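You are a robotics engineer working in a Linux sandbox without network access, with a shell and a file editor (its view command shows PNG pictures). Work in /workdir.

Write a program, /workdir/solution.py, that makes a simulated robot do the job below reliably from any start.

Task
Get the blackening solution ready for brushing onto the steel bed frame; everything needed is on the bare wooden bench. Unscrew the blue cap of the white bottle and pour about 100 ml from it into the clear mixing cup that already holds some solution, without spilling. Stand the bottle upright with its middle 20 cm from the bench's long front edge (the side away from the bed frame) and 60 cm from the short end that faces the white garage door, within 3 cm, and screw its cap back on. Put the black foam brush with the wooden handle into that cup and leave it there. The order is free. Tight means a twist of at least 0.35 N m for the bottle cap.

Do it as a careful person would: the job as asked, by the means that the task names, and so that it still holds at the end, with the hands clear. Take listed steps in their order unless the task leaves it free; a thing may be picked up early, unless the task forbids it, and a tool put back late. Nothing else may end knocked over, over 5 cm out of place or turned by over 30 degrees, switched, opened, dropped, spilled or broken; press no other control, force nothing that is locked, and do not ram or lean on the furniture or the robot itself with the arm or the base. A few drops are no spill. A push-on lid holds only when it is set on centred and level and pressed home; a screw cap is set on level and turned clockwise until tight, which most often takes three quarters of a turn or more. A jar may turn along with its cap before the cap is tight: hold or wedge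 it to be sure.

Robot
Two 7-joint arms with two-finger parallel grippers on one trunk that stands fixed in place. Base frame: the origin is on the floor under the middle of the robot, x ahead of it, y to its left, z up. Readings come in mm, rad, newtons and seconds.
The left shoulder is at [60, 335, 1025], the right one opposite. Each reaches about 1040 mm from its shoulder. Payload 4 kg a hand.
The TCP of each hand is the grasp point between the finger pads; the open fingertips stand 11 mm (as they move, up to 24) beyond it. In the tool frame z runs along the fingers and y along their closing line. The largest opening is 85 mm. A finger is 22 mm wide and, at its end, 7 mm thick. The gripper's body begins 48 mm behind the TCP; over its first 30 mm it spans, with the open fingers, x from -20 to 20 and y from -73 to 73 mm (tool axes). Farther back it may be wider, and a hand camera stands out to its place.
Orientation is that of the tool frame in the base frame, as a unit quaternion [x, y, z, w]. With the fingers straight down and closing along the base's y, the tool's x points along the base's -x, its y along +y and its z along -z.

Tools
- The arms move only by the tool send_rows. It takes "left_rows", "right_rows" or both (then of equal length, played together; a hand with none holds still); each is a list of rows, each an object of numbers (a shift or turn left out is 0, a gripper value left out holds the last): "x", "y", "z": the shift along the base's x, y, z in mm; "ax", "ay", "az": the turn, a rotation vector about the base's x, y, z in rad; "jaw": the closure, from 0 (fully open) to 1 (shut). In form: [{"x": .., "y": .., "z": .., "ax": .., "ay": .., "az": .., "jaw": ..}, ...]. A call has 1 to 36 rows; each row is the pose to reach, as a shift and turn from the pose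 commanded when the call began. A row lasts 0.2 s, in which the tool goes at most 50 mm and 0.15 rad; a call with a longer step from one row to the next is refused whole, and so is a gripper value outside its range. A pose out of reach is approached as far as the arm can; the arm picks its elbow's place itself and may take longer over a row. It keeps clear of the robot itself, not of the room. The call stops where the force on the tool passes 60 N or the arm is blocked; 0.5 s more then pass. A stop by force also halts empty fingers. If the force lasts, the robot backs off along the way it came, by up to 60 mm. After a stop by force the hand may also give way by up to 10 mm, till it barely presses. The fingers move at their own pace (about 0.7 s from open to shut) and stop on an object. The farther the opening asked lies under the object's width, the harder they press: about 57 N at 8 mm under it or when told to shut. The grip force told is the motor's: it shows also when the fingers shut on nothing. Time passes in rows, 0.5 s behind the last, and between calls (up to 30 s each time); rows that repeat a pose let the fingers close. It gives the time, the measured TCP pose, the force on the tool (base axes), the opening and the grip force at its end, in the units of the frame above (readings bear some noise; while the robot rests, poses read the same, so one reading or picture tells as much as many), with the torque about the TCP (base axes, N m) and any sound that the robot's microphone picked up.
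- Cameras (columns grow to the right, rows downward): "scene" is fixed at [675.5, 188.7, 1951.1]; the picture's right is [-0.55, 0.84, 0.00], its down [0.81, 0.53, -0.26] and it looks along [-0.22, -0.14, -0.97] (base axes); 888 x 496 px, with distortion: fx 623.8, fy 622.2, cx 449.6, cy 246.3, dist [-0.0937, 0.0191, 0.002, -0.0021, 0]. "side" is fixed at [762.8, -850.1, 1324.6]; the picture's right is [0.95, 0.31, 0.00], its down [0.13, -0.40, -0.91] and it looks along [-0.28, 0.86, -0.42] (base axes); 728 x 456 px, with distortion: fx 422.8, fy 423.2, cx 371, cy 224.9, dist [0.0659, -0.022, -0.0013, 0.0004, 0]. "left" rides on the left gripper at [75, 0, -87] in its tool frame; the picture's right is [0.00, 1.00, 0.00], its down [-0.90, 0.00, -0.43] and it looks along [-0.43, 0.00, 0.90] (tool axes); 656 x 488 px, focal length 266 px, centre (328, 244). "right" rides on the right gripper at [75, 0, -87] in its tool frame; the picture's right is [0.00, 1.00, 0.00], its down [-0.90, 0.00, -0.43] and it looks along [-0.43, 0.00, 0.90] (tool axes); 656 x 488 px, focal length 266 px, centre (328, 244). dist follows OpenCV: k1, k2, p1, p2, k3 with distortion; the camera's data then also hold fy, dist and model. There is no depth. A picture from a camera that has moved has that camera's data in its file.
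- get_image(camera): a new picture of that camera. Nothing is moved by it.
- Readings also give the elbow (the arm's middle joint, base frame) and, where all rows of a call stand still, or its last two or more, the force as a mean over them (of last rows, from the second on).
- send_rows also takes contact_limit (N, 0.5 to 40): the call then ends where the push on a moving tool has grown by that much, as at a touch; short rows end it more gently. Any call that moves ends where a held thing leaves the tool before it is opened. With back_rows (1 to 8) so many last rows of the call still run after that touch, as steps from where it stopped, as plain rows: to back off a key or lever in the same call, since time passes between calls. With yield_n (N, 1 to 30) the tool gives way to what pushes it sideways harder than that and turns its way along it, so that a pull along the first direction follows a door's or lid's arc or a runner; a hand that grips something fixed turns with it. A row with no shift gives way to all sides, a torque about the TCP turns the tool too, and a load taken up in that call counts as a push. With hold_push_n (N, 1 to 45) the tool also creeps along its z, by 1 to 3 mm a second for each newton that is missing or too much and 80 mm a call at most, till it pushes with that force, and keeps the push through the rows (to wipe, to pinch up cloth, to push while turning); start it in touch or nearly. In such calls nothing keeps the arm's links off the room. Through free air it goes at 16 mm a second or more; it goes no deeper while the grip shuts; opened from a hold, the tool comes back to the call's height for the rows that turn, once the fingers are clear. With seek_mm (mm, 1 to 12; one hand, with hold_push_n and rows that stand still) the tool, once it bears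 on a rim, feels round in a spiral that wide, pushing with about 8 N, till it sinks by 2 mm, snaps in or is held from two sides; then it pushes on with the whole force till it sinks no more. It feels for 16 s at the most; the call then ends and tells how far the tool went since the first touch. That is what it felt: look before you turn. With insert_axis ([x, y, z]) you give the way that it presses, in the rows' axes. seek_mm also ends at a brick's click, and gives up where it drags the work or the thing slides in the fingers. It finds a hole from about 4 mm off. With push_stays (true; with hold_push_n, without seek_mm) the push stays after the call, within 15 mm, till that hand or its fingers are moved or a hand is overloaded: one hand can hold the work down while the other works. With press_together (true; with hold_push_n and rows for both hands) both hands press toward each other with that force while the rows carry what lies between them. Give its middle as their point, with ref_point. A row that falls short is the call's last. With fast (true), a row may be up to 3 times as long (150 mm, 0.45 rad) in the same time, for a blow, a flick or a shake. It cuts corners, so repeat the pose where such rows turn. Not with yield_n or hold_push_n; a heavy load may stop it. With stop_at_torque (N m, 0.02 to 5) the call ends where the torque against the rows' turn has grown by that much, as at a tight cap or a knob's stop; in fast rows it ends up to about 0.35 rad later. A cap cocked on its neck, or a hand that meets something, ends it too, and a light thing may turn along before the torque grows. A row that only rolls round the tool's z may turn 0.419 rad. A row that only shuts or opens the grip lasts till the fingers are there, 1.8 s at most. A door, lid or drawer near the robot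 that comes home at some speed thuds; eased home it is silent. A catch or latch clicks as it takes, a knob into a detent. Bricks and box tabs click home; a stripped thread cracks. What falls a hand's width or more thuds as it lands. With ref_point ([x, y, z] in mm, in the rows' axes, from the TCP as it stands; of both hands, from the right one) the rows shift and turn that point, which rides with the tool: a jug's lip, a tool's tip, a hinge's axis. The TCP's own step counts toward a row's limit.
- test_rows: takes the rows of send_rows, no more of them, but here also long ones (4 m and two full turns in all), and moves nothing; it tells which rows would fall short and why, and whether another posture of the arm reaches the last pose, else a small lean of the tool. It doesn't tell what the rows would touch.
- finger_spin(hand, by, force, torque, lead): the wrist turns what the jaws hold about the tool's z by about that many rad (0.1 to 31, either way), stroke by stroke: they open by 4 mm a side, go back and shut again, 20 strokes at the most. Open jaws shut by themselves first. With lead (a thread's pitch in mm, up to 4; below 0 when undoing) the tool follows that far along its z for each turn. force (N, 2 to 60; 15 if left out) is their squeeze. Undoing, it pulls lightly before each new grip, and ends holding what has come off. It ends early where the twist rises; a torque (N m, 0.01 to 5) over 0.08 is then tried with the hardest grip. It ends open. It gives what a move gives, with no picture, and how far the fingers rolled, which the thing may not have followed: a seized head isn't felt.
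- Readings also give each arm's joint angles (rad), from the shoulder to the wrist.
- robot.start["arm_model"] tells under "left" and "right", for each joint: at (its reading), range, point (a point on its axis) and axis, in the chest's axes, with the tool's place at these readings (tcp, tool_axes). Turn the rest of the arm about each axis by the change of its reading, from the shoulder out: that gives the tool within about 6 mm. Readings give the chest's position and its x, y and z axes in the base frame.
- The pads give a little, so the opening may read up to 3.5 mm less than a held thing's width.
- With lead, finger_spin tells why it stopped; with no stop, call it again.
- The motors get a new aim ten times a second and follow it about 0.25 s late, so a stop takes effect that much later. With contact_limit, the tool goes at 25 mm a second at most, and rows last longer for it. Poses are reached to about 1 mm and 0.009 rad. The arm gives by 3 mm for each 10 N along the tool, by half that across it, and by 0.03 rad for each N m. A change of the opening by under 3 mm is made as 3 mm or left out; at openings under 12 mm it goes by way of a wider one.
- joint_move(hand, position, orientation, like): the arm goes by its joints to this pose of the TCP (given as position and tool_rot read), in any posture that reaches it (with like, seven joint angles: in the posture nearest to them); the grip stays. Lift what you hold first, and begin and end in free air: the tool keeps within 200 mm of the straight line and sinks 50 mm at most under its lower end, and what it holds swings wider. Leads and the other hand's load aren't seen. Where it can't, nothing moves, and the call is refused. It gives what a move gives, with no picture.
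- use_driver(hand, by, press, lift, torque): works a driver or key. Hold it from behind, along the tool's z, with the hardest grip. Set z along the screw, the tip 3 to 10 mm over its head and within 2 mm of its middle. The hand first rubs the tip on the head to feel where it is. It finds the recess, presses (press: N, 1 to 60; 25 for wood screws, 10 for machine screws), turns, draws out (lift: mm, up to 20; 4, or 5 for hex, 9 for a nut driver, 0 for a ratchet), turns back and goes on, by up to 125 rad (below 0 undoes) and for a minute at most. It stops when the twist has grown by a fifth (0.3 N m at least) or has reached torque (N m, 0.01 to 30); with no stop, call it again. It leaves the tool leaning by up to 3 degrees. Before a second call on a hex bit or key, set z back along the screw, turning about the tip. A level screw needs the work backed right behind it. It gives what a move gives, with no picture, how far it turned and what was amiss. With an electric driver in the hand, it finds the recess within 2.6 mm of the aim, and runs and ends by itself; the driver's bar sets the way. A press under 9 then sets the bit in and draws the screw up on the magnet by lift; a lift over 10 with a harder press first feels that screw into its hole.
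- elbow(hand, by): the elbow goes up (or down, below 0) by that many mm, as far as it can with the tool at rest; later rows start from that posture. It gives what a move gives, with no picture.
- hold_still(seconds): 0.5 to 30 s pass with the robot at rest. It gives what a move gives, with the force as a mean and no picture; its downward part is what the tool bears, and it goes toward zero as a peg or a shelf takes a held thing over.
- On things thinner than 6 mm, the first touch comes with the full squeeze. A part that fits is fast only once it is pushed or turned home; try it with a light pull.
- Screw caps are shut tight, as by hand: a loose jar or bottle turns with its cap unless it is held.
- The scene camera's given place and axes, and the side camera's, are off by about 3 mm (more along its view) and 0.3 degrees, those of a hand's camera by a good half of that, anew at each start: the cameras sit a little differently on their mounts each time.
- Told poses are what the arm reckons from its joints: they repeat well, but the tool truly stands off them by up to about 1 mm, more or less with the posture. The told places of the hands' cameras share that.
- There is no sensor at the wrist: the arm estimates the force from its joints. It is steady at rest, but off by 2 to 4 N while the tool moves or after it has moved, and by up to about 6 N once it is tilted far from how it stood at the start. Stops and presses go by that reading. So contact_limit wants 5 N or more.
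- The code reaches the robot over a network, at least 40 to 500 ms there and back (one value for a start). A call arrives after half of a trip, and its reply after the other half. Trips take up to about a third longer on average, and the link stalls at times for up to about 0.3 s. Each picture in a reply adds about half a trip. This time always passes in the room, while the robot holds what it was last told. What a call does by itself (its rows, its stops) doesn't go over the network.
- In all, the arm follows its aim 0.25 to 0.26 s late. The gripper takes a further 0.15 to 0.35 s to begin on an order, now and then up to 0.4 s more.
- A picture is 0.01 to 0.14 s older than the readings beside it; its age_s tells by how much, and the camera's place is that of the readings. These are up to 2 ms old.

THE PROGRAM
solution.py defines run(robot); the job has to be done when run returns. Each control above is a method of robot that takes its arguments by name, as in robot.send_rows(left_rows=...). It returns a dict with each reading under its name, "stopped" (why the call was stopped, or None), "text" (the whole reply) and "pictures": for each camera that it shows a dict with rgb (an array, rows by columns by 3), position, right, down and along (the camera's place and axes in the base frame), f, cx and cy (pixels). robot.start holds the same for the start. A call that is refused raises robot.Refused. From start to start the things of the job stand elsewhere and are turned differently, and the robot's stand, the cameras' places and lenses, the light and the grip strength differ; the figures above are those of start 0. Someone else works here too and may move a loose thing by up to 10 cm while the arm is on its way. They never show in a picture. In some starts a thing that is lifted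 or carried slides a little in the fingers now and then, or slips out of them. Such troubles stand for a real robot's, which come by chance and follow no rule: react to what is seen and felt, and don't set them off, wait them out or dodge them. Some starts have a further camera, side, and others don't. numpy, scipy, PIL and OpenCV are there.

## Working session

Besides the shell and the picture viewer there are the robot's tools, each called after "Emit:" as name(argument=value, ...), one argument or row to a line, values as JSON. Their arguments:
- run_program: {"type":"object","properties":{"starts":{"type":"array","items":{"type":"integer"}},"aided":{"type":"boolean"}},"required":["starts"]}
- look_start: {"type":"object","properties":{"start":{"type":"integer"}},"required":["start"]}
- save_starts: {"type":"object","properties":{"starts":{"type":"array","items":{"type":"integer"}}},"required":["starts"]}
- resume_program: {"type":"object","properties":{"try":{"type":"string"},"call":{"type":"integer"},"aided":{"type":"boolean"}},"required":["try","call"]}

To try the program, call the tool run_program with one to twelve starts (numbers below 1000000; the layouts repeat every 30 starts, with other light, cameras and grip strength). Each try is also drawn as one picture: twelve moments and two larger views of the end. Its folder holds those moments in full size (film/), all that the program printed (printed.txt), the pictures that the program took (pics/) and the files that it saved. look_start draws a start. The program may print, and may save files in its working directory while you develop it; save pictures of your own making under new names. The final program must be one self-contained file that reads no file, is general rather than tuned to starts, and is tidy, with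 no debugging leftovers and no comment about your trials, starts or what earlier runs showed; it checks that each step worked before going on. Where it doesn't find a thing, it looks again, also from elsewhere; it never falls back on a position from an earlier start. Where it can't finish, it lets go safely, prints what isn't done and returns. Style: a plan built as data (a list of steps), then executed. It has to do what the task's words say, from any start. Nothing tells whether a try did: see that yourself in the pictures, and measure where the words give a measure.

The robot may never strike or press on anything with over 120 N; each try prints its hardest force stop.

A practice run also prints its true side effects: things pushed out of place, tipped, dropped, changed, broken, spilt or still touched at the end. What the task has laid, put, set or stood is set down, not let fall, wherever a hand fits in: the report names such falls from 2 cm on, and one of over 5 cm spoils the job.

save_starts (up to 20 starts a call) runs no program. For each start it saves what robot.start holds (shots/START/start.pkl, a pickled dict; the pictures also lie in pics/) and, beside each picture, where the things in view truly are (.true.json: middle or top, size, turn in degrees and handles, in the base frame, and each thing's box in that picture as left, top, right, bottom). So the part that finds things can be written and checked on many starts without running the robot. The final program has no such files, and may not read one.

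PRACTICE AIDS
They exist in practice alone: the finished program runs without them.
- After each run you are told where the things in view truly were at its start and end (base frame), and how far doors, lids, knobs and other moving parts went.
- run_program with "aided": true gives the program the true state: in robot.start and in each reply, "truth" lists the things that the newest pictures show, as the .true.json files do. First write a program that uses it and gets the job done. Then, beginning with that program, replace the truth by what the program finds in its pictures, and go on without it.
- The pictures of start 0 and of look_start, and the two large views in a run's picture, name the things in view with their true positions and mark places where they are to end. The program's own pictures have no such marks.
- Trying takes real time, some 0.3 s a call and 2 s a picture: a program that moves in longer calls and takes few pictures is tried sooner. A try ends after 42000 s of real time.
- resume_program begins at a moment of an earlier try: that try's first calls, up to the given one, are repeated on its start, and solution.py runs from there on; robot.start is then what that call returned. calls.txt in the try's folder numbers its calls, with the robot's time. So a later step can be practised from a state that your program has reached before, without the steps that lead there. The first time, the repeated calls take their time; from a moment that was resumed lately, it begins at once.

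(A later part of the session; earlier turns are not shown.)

Emit:
run_program(
  starts=[12,18,24,25,26,27,28,29,2,3,5,10],
)

```text
start 12: the program ran to its end; ended at 571 s after 313 calls; force stops 0; side effects: none; picture: runs/010_start12/film.png
truly, at the start (base frame, mm): blackener bottle middle [757.0, 12.0, 884.0], turned 86.0 degrees; mixing cup middle [695.0, 415.0, 862.0], turned -42.0 degrees; bare bench top top [955.0, -115.0, 800.0], turned -90.0 degrees; foam brush middle [683.0, -314.0, 808.0], turned 177.0 degrees; bottle cap middle [757.0, 12.0, 963.0], turned 86.0 degrees
truly, at the end (base frame, mm): blackener bottle middle [758.0, -49.0, 884.0], turned 98.0 degrees; mixing cup middle [695.0, 415.0, 862.0], turned -42.0 degrees; bare bench top top [955.0, -115.0, 800.0], turned -90.0 degrees; foam brush middle [860.0, -310.0, 810.0], turned 139.0 degrees
truly, parts that move: degreaser spray trigger turns from 0 (shut) to 20 (open) degrees: -0 at the start, -0 to -0 on the way, -0 at the end
Trying to put the brush into the cup: the right arm was stopped on its way (stopped (right hand): the held thing left the tool; the commanded pose is now the measured one).
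Trying to put the brush into the cup: there is no way to take the brush.
Trying to put the brush into the cup: the right arm was stopped on its way (stopped (right hand): the held thing left the tool; the commanded pose is now the measured one).
Trying to put the brush into the cup: there is no way to take the brush.
Trying to put the brush into the cup: there is no way to take the brush.
Trying to put the brush into the cup: there is no way to take the brush.
Trying to put the brush into the cup: there is no way to take the brush.
Trying to put the brush into the cup: there is no way to take the brush.
Poured about 104 ml.
Not done: put the brush into the cup.

start 18: the program ran to its end; ended at 399 s after 190 calls; force stops 0; side effects: none; picture: runs/010_start18/film.png
truly, at the start (base frame, mm): blackener bottle middle [697.0, 62.0, 884.0], turned 165.0 degrees; mixing cup middle [571.0, 69.0, 862.0], turned -150.0 degrees; foam brush middle [631.0, -195.0, 808.0], turned 29.0 degrees; bottle cap middle [697.0, 62.0, 963.0], turned 165.0 degrees; levelling foot middle [860.0, -120.0, 1017.0], turned -90.0 degrees
truly, at the end (base frame, mm): blackener bottle middle [702.0, -50.0, 884.0], turned -67.0 degrees; mixing cup middle [571.0, 69.0, 862.0], turned -150.0 degrees; foam brush middle [545.0, 70.0, 904.0], turned 7.0 degrees
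truly, parts that move: degreaser spray trigger turns from 0 (shut) to 20 (open) degrees: -0 at the start, -0 to -0 on the way, -0 at the end
Poured about 106 ml.

start 24: the program ran to its end; ended at 416 s after 179 calls; force stops 0; side effects: none; picture: runs/010_start24/film.png
truly, at the start (base frame, mm): blackener bottle middle [678.0, 120.0, 884.0], turned -6.0 degrees; mixing cup middle [552.0, 334.0, 862.0], turned -110.0 degrees; bare bench top top [905.0, -65.0, 800.0], turned -90.0 degrees; foam brush middle [588.0, -360.0, 808.0], turned -155.0 degrees; bottle cap middle [678.0, 120.0, 963.0], turned -6.0 degrees
truly, at the end (base frame, mm): blackener bottle middle [706.0, 0.0, 884.0], turned -29.0 degrees; mixing cup middle [552.0, 334.0, 862.0], turned -110.0 degrees; bare bench top top [905.0, -65.0, 800.0], turned -90.0 degrees; foam brush middle [540.0, 312.0, 903.0], turned 62.0 degrees
Poured about 100 ml.

start 25: the program ran to its end; ended at 475 s after 242 calls; force stops 0; side effects: none; picture: runs/010_start25/film.png
truly, at the start (base frame, mm): blackener bottle middle [688.0, -25.0, 884.0], turned 178.0 degrees; mixing cup middle [600.0, 321.0, 862.0], turned -172.0 degrees; bare bench top top [905.0, -165.0, 800.0], turned -90.0 degrees; foam brush middle [672.0, -290.0, 808.0], turned 82.0 degrees; bottle cap middle [688.0, -25.0, 963.0], turned 178.0 degrees
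truly, at the end (base frame, mm): blackener bottle middle [701.0, -99.0, 884.0], turned -178.0 degrees; mixing cup middle [600.0, 321.0, 862.0], turned -172.0 degrees; bare bench top top [905.0, -165.0, 800.0], turned -90.0 degrees; foam brush middle [587.0, 298.0, 904.0], turned 59.0 degrees
truly, parts that move: degreaser spray trigger turns from 0 (shut) to 20 (open) degrees: -0 at the start, -0 to -0 on the way, -0 at the end
Trying to put the brush into the cup: the right hand did not get there (stopped in row 6 (right hand): the held thing left the tool; the commanded pose is now the measured one).
Trying to put the brush into the cup: the handle is not between the fingers.
Trying to put the brush into the cup: the right arm was stopped on its way (stopped (right hand): the held thing left the tool; the commanded pose is now the measured one).
Trying to put the brush into the cup: the right hand did not get there (stopped in row 6 (right hand): the held thing left the tool; the commanded pose is now the measured one).
Poured about 107 ml.

start 26: the program ran to its end; ended at 375 s after 174 calls; force stops 0; side effects: none; picture: runs/010_start26/film.png
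truly, at the start (base frame, mm): blackener bottle middle [583.0, 13.0, 884.0], turned 173.0 degrees; mixing cup middle [671.0, 136.0, 862.0], turned 104.0 degrees; bare bench top top [905.0, -115.0, 800.0], turned -90.0 degrees; foam brush middle [607.0, -263.0, 808.0], turned 145.0 degrees; bottle cap middle [583.0, 13.0, 963.0], turned 173.0 degrees
truly, at the end (base frame, mm): blackener bottle middle [705.0, -53.0, 884.0], turned 164.0 degrees; mixing cup middle [671.0, 136.0, 862.0], turned 104.0 degrees; bare bench top top [905.0, -115.0, 800.0], turned -90.0 degrees; foam brush middle [652.0, 119.0, 904.0], turned 41.0 degrees
Poured about 111 ml.

start 27: the program ran to its end; ended at 466 s after 186 calls; force stops 0; side effects: none; picture: runs/010_start27/film.png
truly, at the start (base frame, mm): blackener bottle middle [744.0, 98.0, 884.0], turned 93.0 degrees; mixing cup middle [597.0, 362.0, 862.0], turned 3.0 degrees; bare bench top top [955.0, -115.0, 800.0], turned -90.0 degrees; foam brush middle [690.0, -414.0, 808.0], turned -154.0 degrees; bottle cap middle [744.0, 98.0, 963.0], turned 93.0 degrees
truly, at the end (base frame, mm): blackener bottle middle [749.0, -51.0, 884.0], turned 32.0 degrees; mixing cup middle [597.0, 362.0, 862.0], turned 3.0 degrees; bare bench top top [955.0, -115.0, 800.0], turned -90.0 degrees; foam brush middle [583.0, 340.0, 904.0], turned 59.0 degrees
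Poured about 102 ml.

start 28: the program ran to its end; ended at 448 s after 240 calls; force stops 0; side effects: foam brush on the floor; picture: runs/010_start28/film.png
truly, at the start (base frame, mm): blackener bottle middle [683.0, 19.0, 884.0], turned 22.0 degrees; mixing cup middle [747.0, 160.0, 862.0], turned 93.0 degrees; bare bench top top [955.0, -65.0, 800.0], turned -90.0 degrees; foam brush middle [757.0, -254.0, 808.0], turned -115.0 degrees; bottle cap middle [683.0, 19.0, 963.0], turned 22.0 degrees
truly, at the end (base frame, mm): blackener bottle middle [760.0, -3.0, 884.0], turned 31.0 degrees; mixing cup middle [747.0, 160.0, 862.0], turned 93.0 degrees; bare bench top top [955.0, -65.0, 800.0], turned -90.0 degrees; foam brush middle [99.0, 342.0, 8.0], turned -103.0 degrees
Trying to put the brush into the cup: the right arm was stopped on its way (stopped (right hand): the held thing left the tool; the commanded pose is now the measured one).
Trying to put the brush into the cup: there is no way to take the brush.
Trying to put the brush into the cup: there is no way to take the brush.
Trying to put the brush into the cup: there is no way to take the brush.
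Trying to put the brush into the cup: there is no way to take the brush.
Trying to put the brush into the cup: there is no way to take the brush.
Trying to put the brush into the cup: there is no way to take the brush.
Trying to put the brush into the cup: there is no way to take the brush.
Poured about 106 ml.
Not done: put the brush into the cup.

start 29: the program ran to its end; ended at 387 s after 191 calls; force stops 0; side effects: none; picture: runs/010_start29/film.png
truly, at the start (base frame, mm): blackener bottle middle [673.0, 23.0, 884.0], turned -178.0 degrees; mixing cup middle [729.0, 310.0, 862.0], turned 166.0 degrees; bare bench top top [955.0, -115.0, 800.0], turned -90.0 degrees; foam brush middle [591.0, -343.0, 808.0], turned -103.0 degrees; bottle cap middle [673.0, 23.0, 963.0], turned -178.0 degrees
truly, at the end (base frame, mm): blackener bottle middle [752.0, -54.0, 884.0], turned -148.0 degrees; mixing cup middle [729.0, 310.0, 862.0], turned 166.0 degrees; bare bench top top [955.0, -115.0, 800.0], turned -90.0 degrees; foam brush middle [715.0, 287.0, 905.0], turned 65.0 degrees
truly, parts that move: degreaser spray trigger turns from 0 (shut) to 20 (open) degrees: -0 at the start, -0 to -0 on the way, -0 at the end
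Poured about 115 ml.

start 2: the program ran to its end; ended at 395 s after 186 calls; force stops 0; side effects: none; picture: runs/010_start2/film.png
truly, at the start (base frame, mm): blackener bottle middle [727.0, -157.0, 884.0], turned -87.0 degrees; mixing cup middle [597.0, 124.0, 862.0], turned -175.0 degrees; bare bench top top [905.0, -115.0, 800.0], turned -90.0 degrees; foam brush middle [704.0, -305.0, 808.0], turned 60.0 degrees; bottle cap middle [727.0, -157.0, 963.0], turned -87.0 degrees
truly, at the end (base frame, mm): blackener bottle middle [702.0, -54.0, 884.0], turned -61.0 degrees; mixing cup middle [597.0, 124.0, 862.0], turned -175.0 degrees; bare bench top top [905.0, -115.0, 800.0], turned -90.0 degrees; foam brush middle [620.0, 117.0, 904.0], turned 168.0 degrees
Poured about 100 ml.

start 3: the program ran to its end; ended at 472 s after 194 calls; force stops 0; side effects: none; picture: runs/010_start3/film.png
truly, at the start (base frame, mm): blackener bottle middle [677.0, -25.0, 884.0], turned -90.0 degrees; mixing cup middle [682.0, 354.0, 862.0], turned 3.0 degrees; bare bench top top [955.0, -165.0, 800.0], turned -90.0 degrees; foam brush middle [716.0, -264.0, 808.0], turned -112.0 degrees; bottle cap middle [677.0, -25.0, 963.0], turned -90.0 degrees
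truly, at the end (base frame, mm): blackener bottle middle [756.0, -109.0, 884.0], turned -70.0 degrees; mixing cup middle [682.0, 354.0, 862.0], turned 3.0 degrees; foam brush middle [680.0, 328.0, 905.0], turned 89.0 degrees
truly, parts that move: degreaser spray trigger turns from 0 (shut) to 20 (open) degrees: -0 at the start, -0 to -0 on the way, -0 at the end
Poured about 112 ml.

start 5: the program ran to its end; ended at 442 s after 183 calls; force stops 0; side effects: none; picture: runs/010_start5/film.png
truly, at the start (base frame, mm): blackener bottle middle [641.0, 5.0, 884.0], turned -160.0 degrees; mixing cup middle [762.0, 239.0, 862.0], turned -39.0 degrees; bare bench top top [955.0, -115.0, 800.0], turned -90.0 degrees; foam brush middle [671.0, -344.0, 808.0], turned 69.0 degrees; bottle cap middle [641.0, 5.0, 963.0], turned -160.0 degrees
truly, at the end (base frame, mm): blackener bottle middle [753.0, -56.0, 884.0], turned -136.0 degrees; mixing cup middle [762.0, 239.0, 862.0], turned -39.0 degrees; foam brush middle [745.0, 220.0, 903.0], turned 50.0 degrees
truly, parts that move: degreaser spray trigger turns from 0 (shut) to 20 (open) degrees: -0 at the start, -0 to -0 on the way, -0 at the end
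Poured about 103 ml.

start 10: the program ran to its end; ended at 729 s after 329 calls; force stops 0; side effects: foam brush was dropped, not set down; picture: runs/010_start10/film.png
truly, at the start (base frame, mm): blackener bottle middle [696.0, -2.0, 884.0], turned 18.0 degrees; mixing cup middle [651.0, 238.0, 862.0], turned 132.0 degrees; bare bench top top [905.0, -115.0, 800.0], turned -90.0 degrees; foam brush middle [668.0, -248.0, 808.0], turned 170.0 degrees; bottle cap middle [696.0, -2.0, 963.0], turned 18.0 degrees
truly, at the end (base frame, mm): blackener bottle middle [709.0, -50.0, 884.0], turned -19.0 degrees; mixing cup middle [651.0, 238.0, 862.0], turned 132.0 degrees; bare bench top top [905.0, -115.0, 800.0], turned -90.0 degrees; foam brush middle [111.0, 139.0, 71.0], turned -49.0 degrees
truly, parts that move: degreaser spray trigger turns from 0 (shut) to 20 (open) degrees: -0 at the start, -0 to -0 on the way, -0 at the end
Trying to put the brush into the cup: the right arm was stopped on its way (stopped (right hand): the held thing left the tool; the commanded pose is now the measured one).
Trying to put the brush into the cup: the brush is nowhere to be seen.
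Trying to put the brush into the cup: the brush is nowhere to be seen.
Trying to put the brush into the cup: the brush is nowhere to be seen.
Trying to put the brush into the cup: the brush is nowhere to be seen.
Trying to put the brush into the cup: the brush is nowhere to be seen.
Trying to put the brush into the cup: the brush is nowhere to be seen.
Trying to put the brush into the cup: the brush is nowhere to be seen.
Poured about 100 ml.
Not done: put the brush into the cup.
```

```bash
cd /workdir; for s in 12 28 10 25; do echo "#### $s"; awk '/put the brush/{f=1} f' runs/010_start$s/notes.txt | cut -c1-260 | head -70; done
```

```text
#### 12
t 355 ===== put the brush into the cup
t 355 cup far [693.24 411.13] 0.71
t 355 brush far [ 685.9  -318.93    3.1 ] 0.89
brush direct 0.25 right [-70.01   0.    20.19] [-0.22  0.   -0.97] [-0.97 -0.    0.22]
right travel [ 729.85 -317.48  925.62] cost 0.26 0.0 0.0 1 [ 0.03  0.79 -0.    1.08  0.02  1.05 -0.08]
brush near [ 678.99 -313.98    3.09] 0.87
handle [0.8  0.   0.51] [ 680.82 -314.98    3.11] 0.4512574845134068
brush width 10.1 [ 749.6 -317.7  828.7]
dip right 0.1775147195563486 3.9793506945470716 0.0
right travel [ 679.83  396.1  1110.51] cost 1.27 180.0 50.0 2 [ 0.88  1.07 -0.    0.94 -0.06 -0.67  0.06]
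posture off [ 0.1   0.75 -0.02  0.74 -0.08  1.24 -0.08] [ 0.37  0.5  -0.13  1.18 -0.4   0.4  -0.1 ]
swing stopped stopped (right hand): the held thing left the tool; the commanded pose is now the measured one [ 774.8 -216.2 1073.6] [ 734.84   68.28 1225.26]
TROUBLE the right arm was stopped on its way (stopped (right hand): the held thing left the tool; the commanded pose is now the measured one)
t 376 ===== put the brush into the cup
t 376 cup far [693.24 411.13] 0.71
t 376 brush far [ 796.56 -117.84    3.85] 0.89
brush direct inf left [-77.69   0.    19.61] [ 0.64  0.   -0.77] [0.77 0.   0.64]
brush relay inf left None
right travel [ 365.03 -544.91 1154.9 ] cost 0.28 0.0 0.0 1 [-0.61  0.14 -0.    1.36  0.    1.64 -0.08]
t 380 bottle far [763.65 -53.57] 0.80
left travel [660.51  13.88 883.  ] cost 0.74 0.0 110.0 1 [ 0.39  0.67  0.    2.08  0.27 -0.97 -0.1 ]
t 391 bottle close [759.79 -52.96] 0.71
t 393 bottle close [760.81 -54.02] 0.67
held [-2.57 -0.39  0.28  0.03] 0.65 True 85.1
held [ 3.35 -0.36 -2.4   0.04] 0.67 True 68.9
held [ 3.18 -0.32 -2.22  0.03] 0.66 True 68.9
set down [715.94 -23.57   0.88  -0.78]
t 409 bottle close [713.14 -20.42] 0.61
left travel [ 365.17  545.09 1154.9 ] cost 0.77 180.0 0.0 1 [-0.61  0.14  0.    1.36  0.    1.64 -0.01]
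TROUBLE there is no way to take the brush
t 420 ===== put the brush into the cup
left travel [ 510.17  330.09 1134.9 ] cost 0.16 0.0 0.0 1 [-0.    0.03  0.    1.63  0.    1.06 -0.  ]
posture off [-0.2   0.04 -0.21  1.62  0.    1.07 -0.  ] [-0.    0.03  0.    1.63  0.    1.06 -0.  ]
left travel [ 365.17  545.09 1154.9 ] cost 0.15 0.0 0.0 1 [-0.61  0.14  0.    1.36  0.    1.64 -0.01]
left travel [ 510.17   33.01 1134.9 ] cost 0.34 0.0 0.0 1 [ 0.74  0.3   0.    1.3   0.29  1.24 -0.8 ]
left travel [ 365.17  545.09 1154.9 ] cost 0.34 0.0 0.0 1 [-0.61  0.14  0.    1.36  0.    1.64 -0.82]
right travel [ 510.03 -329.91 1134.9 ] cost 0.16 0.0 0.0 1 [ 0.    0.03 -0.    1.63 -0.    1.06  0.  ]
right travel [ 365.03 -544.91 1154.9 ] cost 0.15 0.0 0.0 1 [-0.61  0.14 -0.    1.36 -0.    1.64  0.02]
right travel [ 510.03  -32.99 1134.9 ] cost 0.34 0.0 0.0 1 [ 0.74  0.3  -0.    1.3   0.29  1.24 -0.8 ]
right travel [ 365.03 -544.91 1154.9 ] cost 0.34 0.0 0.0 1 [-0.61  0.14 -0.    1.36  0.    1.64 -0.82]
t 453 cup far [693.24 411.13] 0.71
t 453 brush far [ 796.94 -117.23    3.85] 0.88
brush direct inf left [-77.69   0.    19.61] [ 0.64  0.   -0.77] [0.77 0.   0.64]
brush relay 1.84 right [ 685.31 -312.84    4.38]
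right travel [ 762.91 -146.84  917.74] cost 0.50 0.0 110.0 1 [ 0.15  0.76 -0.    0.89 -0.27  1.1   0.64]
brush near [ 791.   -115.84    3.86] 0.72
handle [-0.44 -0.   -0.33] [ 790.83 -116.      3.86] 0.35461460343170714
brush width 10.1 [ 791.3 -115.3  828.3]
right travel [ 685.63 -311.91  878.63] cost 1.19 0.0 0.0 1 [-0.2   0.84 -0.    1.23 -0.54  1.07  1.69]
right travel [ 365.03 -544.91 1154.9 ] cost 0.23 0.0 0.0 1 [-0.61  0.14 -0.    1.36 -0.    1.64  1.7 ]
t 486 brush far [ 688.92 -310.79    4.38] 0.91
brush direct 0.01 right [-72.     0.    18.35] [ 0.  0. -1.] [-1. -0. -0.]
right travel [ 709.05 -244.86  926.35] cost 0.28 0.0 0.0 1 [ 0.13  0.95 -0.    0.73  0.    1.46  1.1 ]
brush near [ 684.67 -311.12    4.37] 0.83
handle [ 0.09 -0.58  0.25] [ 683.19 -315.      4.38] 0.4558259387376027
brush width 10.1 [ 708.8 -243.9  826.7]
dip right 0.0051705584764157216 3.9793506945470716 0.0
right travel [ 681.06  397.46 1112.5 ] cost 1.17 110.0 110.0 2 [ 0.88  0.93 -0.    0.81 -0.22 -0.18  0.22]
posture off [ 0.33  0.81 -0.01  0.58  0.01  1.37  0.95] [0.6  0.66 0.08 0.62 0.07 1.11 0.79]
swing stopped stopped (right hand): the held thing left the tool; the commanded pose is now the measured one [ 746.4  -91.4 1086.7] [ 727.94   54.38 1220.64]
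TROUBLE the right arm was stopped on its way (stopped (right hand): the held thing left the tool; the commanded pose is now the measured one)
t 506 ===== put the brush into the cup
t 506 cup far [693.24 411.13] 0.71
t 506 brush far [ 859.61 -314.83    2.38] 0.46
right travel [ 365.03 -544.91 1154.9 ] cost 0.33 0.0 0.0 1 [-0.61  0.14 -0.    1.36 -0.    1.64  0.96]
t 511 brush far [ 860.32 -315.1     2.38] 0.46
t 511 brush far [ 858.62 -299.22    2.42] 0.92
brush direct inf left [-77.69   0.    19.61] [ 0.64  0.   -0.77] [0.77 0.   0.64]
brush relay inf left None
TROUBLE there is no way to take the brush
#### 28
t 347 ===== put the brush into the cup
t 347 cup far [748.03 160.01] 0.77
t 347 brush far [ 758.19 -251.88    4.26] 0.90
brush direct 0.89 right [-70.01   0.    20.19] [-0.22  0.   -0.97] [-0.97 -0.    0.22]
right travel [ 781.79 -214.41  925.62] cost 0.79 0.0 0.0 1 [ 0.08  1.12 -0.    0.38 -0.2   1.52  1.04]
brush near [ 758.11 -253.51    4.27] 0.73
handle [-0.67 -0.47  0.01] [ 758.51 -253.3     4.29] 0.3876198894213818
brush width 9.9 [ 787.7 -190.8  828.5]
dip right 0.17426499119353403 3.7699111843077517 0.0
right travel [ 731.64  148.08 1110.51] cost 2.18 50.0 110.0 2 [ 0.61  0.71 -0.    1.52  0.02 -0.89 -0.02]
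swing stopped stopped (right hand): the held thing left the tool; the commanded pose is now the measured one [ 728.5  119.6 1158.2] [ 728.52  120.52 1158.41]
TROUBLE the right arm was stopped on its way (stopped (right hand): the held thing left the tool; the commanded pose is now the measured one)
t 376 ===== put the brush into the cup
t 376 cup far [747.81 160.01] 0.71
t 376 brush far [ 982.32 -509.08    4.28] 0.48
right travel [ 364.93 -544.91 1154.9 ] cost 0.46 0.0 0.0 1 [-0.61  0.14 -0.    1.36 -0.    1.64  0.54]
t 382 brush far [ 985.06 -509.6     4.38] 0.44
t 382 brush far [825.96 385.12   3.31] 0.79
brush direct inf left [-77.69   0.    19.61] [ 0.64  0.   -0.77] [0.77 0.   0.64]
brush relay inf left None
TROUBLE there is no way to take the brush
t 382 ===== put the brush into the cup
left travel [ 510.07  330.09 1134.9 ] cost 0.16 0.0 0.0 1 [-0.    0.03  0.    1.63  0.    1.06 -0.  ]
posture off [-0.2   0.03 -0.2   1.62  0.01  1.07 -0.01] [-0.    0.03  0.    1.63  0.    1.06 -0.  ]
left travel [ 365.07  545.09 1154.9 ] cost 0.15 0.0 0.0 1 [-0.61  0.14  0.    1.36  0.    1.64 -0.01]
left travel [ 510.07   33.01 1134.9 ] cost 0.34 0.0 0.0 1 [ 0.74  0.3   0.    1.3   0.29  1.24 -0.8 ]
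left travel [ 365.07  545.09 1154.9 ] cost 0.34 0.0 0.0 1 [-0.61  0.14  0.    1.36  0.    1.64 -0.82]
right travel [ 509.93 -329.91 1134.9 ] cost 0.16 0.0 0.0 1 [ 0.    0.03 -0.    1.63 -0.    1.06  0.  ]
posture off [-0.18  0.03 -0.19  1.62  0.02  1.07 -0.01] [ 0.    0.03 -0.    1.63 -0.    1.06  0.  ]
right travel [ 364.93 -544.91 1154.9 ] cost 0.15 0.0 0.0 1 [-0.61  0.14 -0.    1.36  0.    1.64 -0.01]
right travel [ 509.93  -32.99 1134.9 ] cost 0.34 0.0 0.0 1 [ 0.74  0.3  -0.    1.3   0.29  1.24 -0.8 ]
right travel [ 364.93 -544.91 1154.9 ] cost 0.34 0.0 0.0 1 [-0.61  0.14 -0.    1.36  0.    1.64 -0.78]
t 420 cup far [748.03 160.01] 0.77
t 420 brush far [814.4  212.82   3.21] 0.13
t 420 brush far [ 982.32 -509.08    4.28] 0.48
t 420 brush far [814.4  212.82   3.21] 0.13
t 420 brush far [ 982.32 -509.08    4.28] 0.48
t 420 brush far [826.32 385.02   3.32] 0.81
brush direct inf left [-77.69   0.    19.61] [ 0.64  0.   -0.77] [0.77 0.   0.64]
brush relay inf left None
TROUBLE there is no way to take the brush
t 420 ===== put the brush into the cup
t 420 cup far [748.03 160.01] 0.77
t 420 brush far [814.4  212.82   3.21] 0.13
t 420 brush far [ 983.68 -510.19    4.39] 0.45
t 420 brush far [813.98 212.95   3.21] 0.13
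t 420 brush far [ 982.32 -509.08    4.28] 0.48
t 420 brush far [826.32 385.02   3.32] 0.81
brush direct inf left [-77.69   0.    19.61] [ 0.64  0.   -0.77] [0.77 0.   0.64]
brush relay inf left None
TROUBLE there is no way to take the brush
t 420 ===== put the brush into the cup
t 420 cup far [748.03 160.01] 0.77
t 420 brush far [813.98 212.95   3.21] 0.13
t 420 brush far [ 982.32 -509.08    4.28] 0.48
t 420 brush far [814.4  212.82   3.21] 0.13
t 420 brush far [ 985.27 -509.14    4.38] 0.44
t 420 brush far [826.32 385.02   3.32] 0.81
brush direct inf left [-77.69   0.    19.61] [ 0.64  0.   -0.77] [0.77 0.   0.64]
brush relay inf left None
TROUBLE there is no way to take the brush
t 420 ===== put the brush into the cup
t 420 cup far [748.03 160.01] 0.77
t 420 brush far [813.98 212.95   3.21] 0.13
t 420 brush far [ 982.32 -509.08    4.28] 0.48
t 420 brush far [814.4  212.82   3.21] 0.13
t 420 brush far [ 985.14 -509.18    4.38] 0.44
t 420 brush far [826.32 385.02   3.32] 0.79
brush direct inf left [-77.69   0.    19.61] [ 0.64  0.   -0.77] [0.77 0.   0.64]
brush relay inf left None
#### 10
t 380 ===== put the brush into the cup
t 380 cup far [652.31 238.24] 0.73
t 380 brush far [ 666.29 -250.06    2.97] 0.88
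brush direct 0.47 right [-70.01   0.    20.19] [-0.22  0.   -0.97] [-0.97 -0.    0.22]
right travel [ 716.22 -257.95  925.62] cost 0.34 0.0 50.0 1 [ 0.14  0.74 -0.    1.01  0.07  1.17 -0.33]
brush near [ 670.35 -245.92    2.98] 0.79
handle [0.14 0.25 0.11] [ 667.38 -245.92    2.98] 0.41964879650738024
brush width 9.9 [ 739.5 -256.7  828.3]
dip right 0.18693780180643302 3.9793506945470716 0.0
right travel [ 638.74  223.17 1110.51] cost 1.30 180.0 110.0 2 [ 0.72  0.67 -0.    1.61  0.14 -0.94 -0.11]
swing stopped stopped (right hand): the held thing left the tool; the commanded pose is now the measured one [ 606.6   30.6 1200.7] [ 607.27   31.24 1199.52]
TROUBLE the right arm was stopped on its way (stopped (right hand): the held thing left the tool; the commanded pose is now the measured one)
t 410 ===== put the brush into the cup
t 410 cup far [652.31 238.24] 0.73
t 410 brush far [ 796.06 -635.99    1.27] 0.44
right travel [ 364.93 -545.21 1154.6 ] cost 0.34 0.0 0.0 1 [-0.61  0.14 -0.    1.36  0.    1.64 -0.4 ]
t 415 brush far [ 796.38 -634.53    1.27] 0.44
t 415 brush far [ 805.79 -196.5     1.27] 0.53
left travel [ 510.07  329.79 1134.6 ] cost 0.16 0.0 0.0 1 [-0.    0.03  0.    1.63  0.    1.06 -0.  ]
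posture off [-0.2   0.03 -0.21  1.63  0.02  1.06 -0.01] [-0.    0.03  0.    1.63  0.    1.06 -0.  ]
t 420 brush far [870.79 -85.55   4.76] 0.27
left travel [ 365.07  544.79 1154.6 ] cost 0.15 0.0 0.0 1 [-0.61  0.14  0.    1.36  0.    1.64 -0.01]
left travel [ 510.07   32.98 1134.6 ] cost 0.34 0.0 0.0 1 [ 0.74  0.3   0.    1.3   0.29  1.24 -0.8 ]
t 430 brush far [ 815.34 -185.73    5.19] 0.34
left travel [ 365.07  544.79 1154.6 ] cost 0.34 0.0 0.0 1 [-0.61  0.14  0.    1.36  0.    1.64 -0.82]
right travel [ 509.93 -330.21 1134.6 ] cost 0.16 0.0 0.0 1 [ 0.    0.03 -0.    1.63 -0.    1.06  0.  ]
t 439 brush far [ 892.47 -496.92    2.94] 0.32
right travel [ 364.93 -545.21 1154.6 ] cost 0.16 0.0 0.0 1 [-0.61  0.14 -0.    1.36  0.    1.64 -0.01]
right travel [ 509.93  -33.02 1134.6 ] cost 0.34 0.0 0.0 1 [ 0.74  0.3  -0.    1.3   0.29  1.24 -0.8 ]
t 448 brush far [ 792.11 -106.36    6.02] 0.28
right travel [ 364.93 -545.21 1154.6 ] cost 0.34 0.0 0.0 1 [-0.61  0.14 -0.    1.36  0.    1.64 -0.78]
TROUBLE the brush is nowhere to be seen
t 456 ===== put the brush into the cup
t 456 cup far [652.31 238.24] 0.73
t 456 brush far [ 796.45 -634.82    1.27] 0.44
t 456 brush far [ 795.97 -636.26    1.26] 0.45
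t 456 brush far [ 805.88 -196.59    1.27] 0.54
left travel [ 510.07  329.79 1134.6 ] cost 0.17 0.0 0.0 1 [-0.    0.03  0.    1.63  0.    1.06 -0.  ]
posture off [-0.2   0.03 -0.2   1.63  0.01  1.06 -0.01] [-0.    0.03  0.    1.63  0.    1.06 -0.  ]
t 464 brush far [861.8  -50.75   4.63] 0.26
left travel [ 365.07  544.79 1154.6 ] cost 0.15 0.0 0.0 1 [-0.61  0.14  0.    1.36  0.    1.64 -0.01]
left travel [ 510.07   32.98 1134.6 ] cost 0.34 0.0 0.0 1 [ 0.74  0.3   0.    1.3   0.29  1.24 -0.8 ]
t 474 brush far [ 816.   -185.82    5.2 ] 0.31
left travel [ 365.07  544.79 1154.6 ] cost 0.34 0.0 0.0 1 [-0.61  0.14  0.    1.36  0.    1.64 -0.82]
right travel [ 509.93 -330.21 1134.6 ] cost 0.17 0.0 0.0 1 [ 0.    0.03 -0.    1.63 -0.    1.06  0.  ]
posture off [-0.16  0.03 -0.16  1.63  0.01  1.07 -0.01] [ 0.    0.03 -0.    1.63 -0.    1.06  0.  ]
t 483 brush far [ 823.53 -190.74    1.3 ] 0.26
right travel [ 364.93 -545.21 1154.6 ] cost 0.15 0.0 0.0 1 [-0.61  0.14 -0.    1.36  0.    1.64 -0.01]
right travel [ 509.93  -33.02 1134.6 ] cost 0.34 0.0 0.0 1 [ 0.74  0.3  -0.    1.3   0.29  1.24 -0.8 ]
t 493 brush far [ 801.33 -107.22    6.  ] 0.30
right travel [ 364.93 -545.21 1154.6 ] cost 0.34 0.0 0.0 1 [-0.61  0.14 -0.    1.36  0.    1.64 -0.78]
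TROUBLE the brush is nowhere to be seen
t 500 ===== put the brush into the cup
t 500 cup far [652.08 238.24] 0.73
t 500 brush far [ 796.06 -635.26    1.27] 0.44
t 500 brush far [ 796.71 -630.84    1.31] 0.40
t 500 brush far [ 805.97 -197.07    1.26] 0.54
left travel [ 510.07  329.79 1134.6 ] cost 0.17 0.0 0.0 1 [-0.    0.03  0.    1.63  0.    1.06 -0.  ]
posture off [-0.15  0.03 -0.15  1.63  0.01  1.06 -0.01] [-0.    0.03  0.    1.63  0.    1.06 -0.  ]
t 509 brush far [803.17 -58.     5.52] 0.27
left travel [ 365.07  544.79 1154.6 ] cost 0.15 0.0 0.0 1 [-0.61  0.14  0.    1.36  0.    1.64 -0.01]
left travel [ 510.07   32.98 1134.6 ] cost 0.34 0.0 0.0 1 [ 0.74  0.3   0.    1.3   0.29  1.24 -0.8 ]
t 519 brush far [ 814.9  -185.81    5.19] 0.31
left travel [ 365.07  544.79 1154.6 ] cost 0.34 0.0 0.0 1 [-0.61  0.14  0.    1.36  0.    1.64 -0.78]
right travel [ 509.93 -330.21 1134.6 ] cost 0.17 0.0 0.0 1 [ 0.    0.03 -0.    1.63 -0.    1.06  0.  ]
t 529 brush far [ 884.86 -496.13    2.97] 0.29
right travel [ 364.93 -545.21 1154.6 ] cost 0.15 0.0 0.0 1 [-0.61  0.14 -0.    1.36  0.    1.64 -0.01]
right travel [ 509.93  -33.02 1134.6 ] cost 0.34 0.0 0.0 1 [ 0.74  0.3  -0.    1.3   0.29  1.24 -0.8 ]
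t 538 brush far [ 831.4  -205.24    5.26] 0.30
right travel [ 364.93 -545.21 1154.6 ] cost 0.34 0.0 0.0 1 [-0.61  0.14 -0.    1.36  0.    1.64 -0.82]
#### 25
t 342 ===== put the brush into the cup
t 342 cup far [600.92 321.09] 0.69
t 342 brush far [ 672.15 -293.2     1.44] 0.87
brush direct 0.01 right [-72.     0.    18.35] [ 0.  0. -1.] [-1. -0. -0.]
right travel [ 660.71 -363.46  926.35] cost 0.35 0.0 0.0 1 [-0.06  0.79 -0.    1.05 -0.    1.3  -1.65]
brush near [ 670.42 -293.5     1.43] 0.82
handle [ 0.09  0.08 -0.35] [ 671.06 -290.66    1.42] 0.38033758650868477
brush width 10.1 [ 660.4 -364.7  826.4]
right stopped: stopped in row 6 (right hand): the held thing left the tool; the commanded pose is now the measured one [ 660.  -364.4  864.6] [-0.7  0.3 -1.5]
right short [ 660.  -364.4  864.6] [ 660.4 -364.7  866.4] [-0.04  0.84  0.04  1.16 -0.03  1.13 -1.64] ht_elbow: [373.0, -347.1, 1305.0]
right joints allow a turn about the tool's z of: [1.92, -5.236]
chest position: [0.1, 0.0, 1024.7]
chest axes: [[1.0, 0.0, 0.0], [0.0, 1.0, 0.0], [0.0, 0.0, 1.0]]
stopped in row 6 (right hand): the held thing left the tool; the commanded pose is now the measured one
TROUBLE the right hand did not get there (stopped in row 6 (right hand): the held thing left the tool; the commanded pose is now the measured one)
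t 364 ===== put the brush into the cup
t 364 cup far [600.92 321.09] 0.69
t 364 brush far [ 671.66 -295.06    1.43] 0.73
brush direct 0.01 right [-72.     0.    18.35] [ 0.  0. -1.] [-1. -0. -0.]
right travel [ 661.46 -366.33  926.35] cost 0.07 50.0 0.0 1 [-0.06  0.79 -0.    1.05 -0.    1.3  -1.65]
brush near [ 668.22 -295.74    1.42] 0.75
handle [0.19 0.22 0.35] [ 669.45 -290.18    1.47] 0.06685034352122653
TROUBLE the handle is not between the fingers
t 374 ===== put the brush into the cup
t 374 cup far [601.17 321.04] 0.68
t 374 brush far [ 730.83 -306.95    1.47] 0.89
MOVED brush [ 671.66 -295.06    1.43] [ 730.83 -306.95    1.47]
brush direct 0.02 right [-72.     0.    18.35] [ 0.  0. -1.] [-1. -0. -0.]
right travel [ 723.66 -378.6   926.35] cost 0.26 110.0 0.0 1 [-0.07  0.99 -0.    0.64 -0.    1.51 -1.6 ]
brush near [ 729.03 -305.99    1.44] 0.78
handle [0.16 0.35 0.55] [ 728.83 -307.63    1.44] 0.3609668638208328
brush width 10.1 [ 719.6 -377.   827.1]
dip right 0.007966289601151288 3.9793506945470716 0.0
right travel [ 588.69  307.5  1112.5 ] cost 1.66 0.0 50.0 2 [ 0.9   0.69 -0.    1.52 -0.11 -0.64  0.09]
posture off [-0.04  0.85  0.    0.95  0.03  1.21 -1.61] [ 0.02  0.21 -0.1   1.3   0.21  0.93 -1.63]
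swing stopped stopped (right hand): the held thing left the tool; the commanded pose is now the measured one [ 721.1 -364.3  920.8] [ 661.83 -313.67 1223.63]
TROUBLE the right arm was stopped on its way (stopped (right hand): the held thing left the tool; the commanded pose is now the measured one)
t 396 ===== put the brush into the cup
t 396 cup far [600.92 321.09] 0.69
t 396 brush far [ 742.48 -331.24    1.45] 0.89
brush direct 0.25 right [-72.     0.    18.35] [ 0.  0. -1.] [-1. -0. -0.]
right travel [ 733.88 -402.73  926.35] cost 0.46 0.0 50.0 1 [-0.11  1.07 -0.    0.31 -0.    1.76 -1.58]
brush near [ 740.64 -330.96    1.43] 0.78
handle [ 0.2  -0.25  0.25] [ 740.28 -333.4     1.44] 0.34846208364224
brush width 10.1 [ 730.9 -402.5  827.1]
right stopped: stopped in row 6 (right hand): the held thing left the tool; the commanded pose is now the measured one [ 731.2 -402.   866.4] [-0.4  1.1 -0.8]
right short [ 731.2 -402.   866.4] [ 730.9 -402.5  867.1] [-0.1   1.05  0.03  0.7  -0.02  1.38 -1.59] t_elbow: [423.1, -372.0, 1234.0]
right joints allow a turn about the tool's z of: [1.571, -4.887]
chest position: [0.1, 0.0, 1024.7]
chest axes: [[1.0, 0.0, 0.0], [0.0, 1.0, 0.0], [0.0, 0.0, 1.0]]
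stopped in row 6 (right hand): the held thing left the tool; the commanded pose is now the measured one
TROUBLE the right hand did not get there (stopped in row 6 (right hand): the held thing left the tool; the commanded pose is now the measured one)
t 415 ===== put the brush into the cup
t 415 cup far [601.17 321.09] 0.68
t 415 brush far [ 741.76 -335.8     1.43] 0.74
brush direct 0.26 right [-72.     0.    18.35] [ 0.  0. -1.] [-1. -0. -0.]
right travel [ 731.76 -407.1   926.35] cost 0.56 110.0 50.0 1 [-0.11  1.06 -0.    0.34 -0.    1.74 -1.6 ]
brush near [ 739.92 -335.88    1.41] 0.74
handle [ 0.15 -0.31 -0.25] [ 740.   -332.72    1.41] 0.3753514073602005
brush width 10.1 [ 728.8 -407.3  826.6]
dip right 0.007966289601151288 3.9793506945470716 0.0
right travel [ 588.69  307.5  1112.5 ] cost 2.22 110.0 110.0 2 [ 0.9   0.61 -0.    1.45 -0.14 -0.49  0.12]
t 446 bottle far [ 702.28 -101.39] 0.78
t 446 cup far [600.51 321.58] 0.70
bare at cup 0.00
t 451 bottle far [ 702.28 -101.39] 0.78
t 451 cup far [600.89 321.33] 0.69
bare at cup 0.00
dipped False [-0.09  0.9   5.1 ] 10.1
right travel [ 365.03 -545.01 1154.7 ] cost 0.76 110.0 0.0 1 [-0.61  0.14 -0.    1.36 -0.    1.64  0.09]
```

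```bash
cd /workdir && ls runs/010_start28 runs/010_start28/pics | head -100; tail -60 runs/010_start28/calls.txt | cut -c1-200 | head -5
```

```text
runs/010_start28:
calls.txt
film
film.png
notes.txt
pics
printed.txt
solution.py

runs/010_start28/pics:
000_left.json
000_left.png
000_right.json
000_right.png
000_scene.json
000_scene.png
000_side.json
000_side.png
001_scene.json
001_scene.png
002_left.json
002_left.png
003_right.json
003_right.png
006_scene.json
006_scene.png
012_left.json
012_left.png
014_left.json
014_left.png
016_left.json
016_left.png
019_left.json
019_left.png
020_scene.json
020_scene.png
024_left.json
024_left.png
030_left.json
030_left.png
032_left.json
032_left.png
033_left.json
033_left.png
038_right.json
038_right.png
040_right.json
040_right.png
047_left.json
047_left.png
052_right.json
052_right.png
058_right.json
058_right.png
060_left.json
060_left.png
061_scene.json
061_scene.png
066_left.json
066_left.png
071_left.json
071_left.png
072_right.json
072_right.png
074_left.json
074_left.png
075_right.json
075_right.png
077_right.json
077_right.png
079_right.json
079_right.png
081_right.json
081_right.png
083_right.json
083_right.png
086_right.json
086_right.png
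088_right.json
088_right.png
090_right.json
090_right.png
092_right.json
092_right.png
094_right.json
094_right.png
096_right.json
096_right.png
099_right.json
099_right.png
101_left.json
101_left.png
102_right.json
102_right.png
106_left.json
106_left.png
107_right.json
107_right.png
110_left.json
110_left.png
181 386.1 s get_image
182 388.9 s joint_move
183 389.1 s get_image
184 391.9 s joint_move
185 394.7 s joint_move
```

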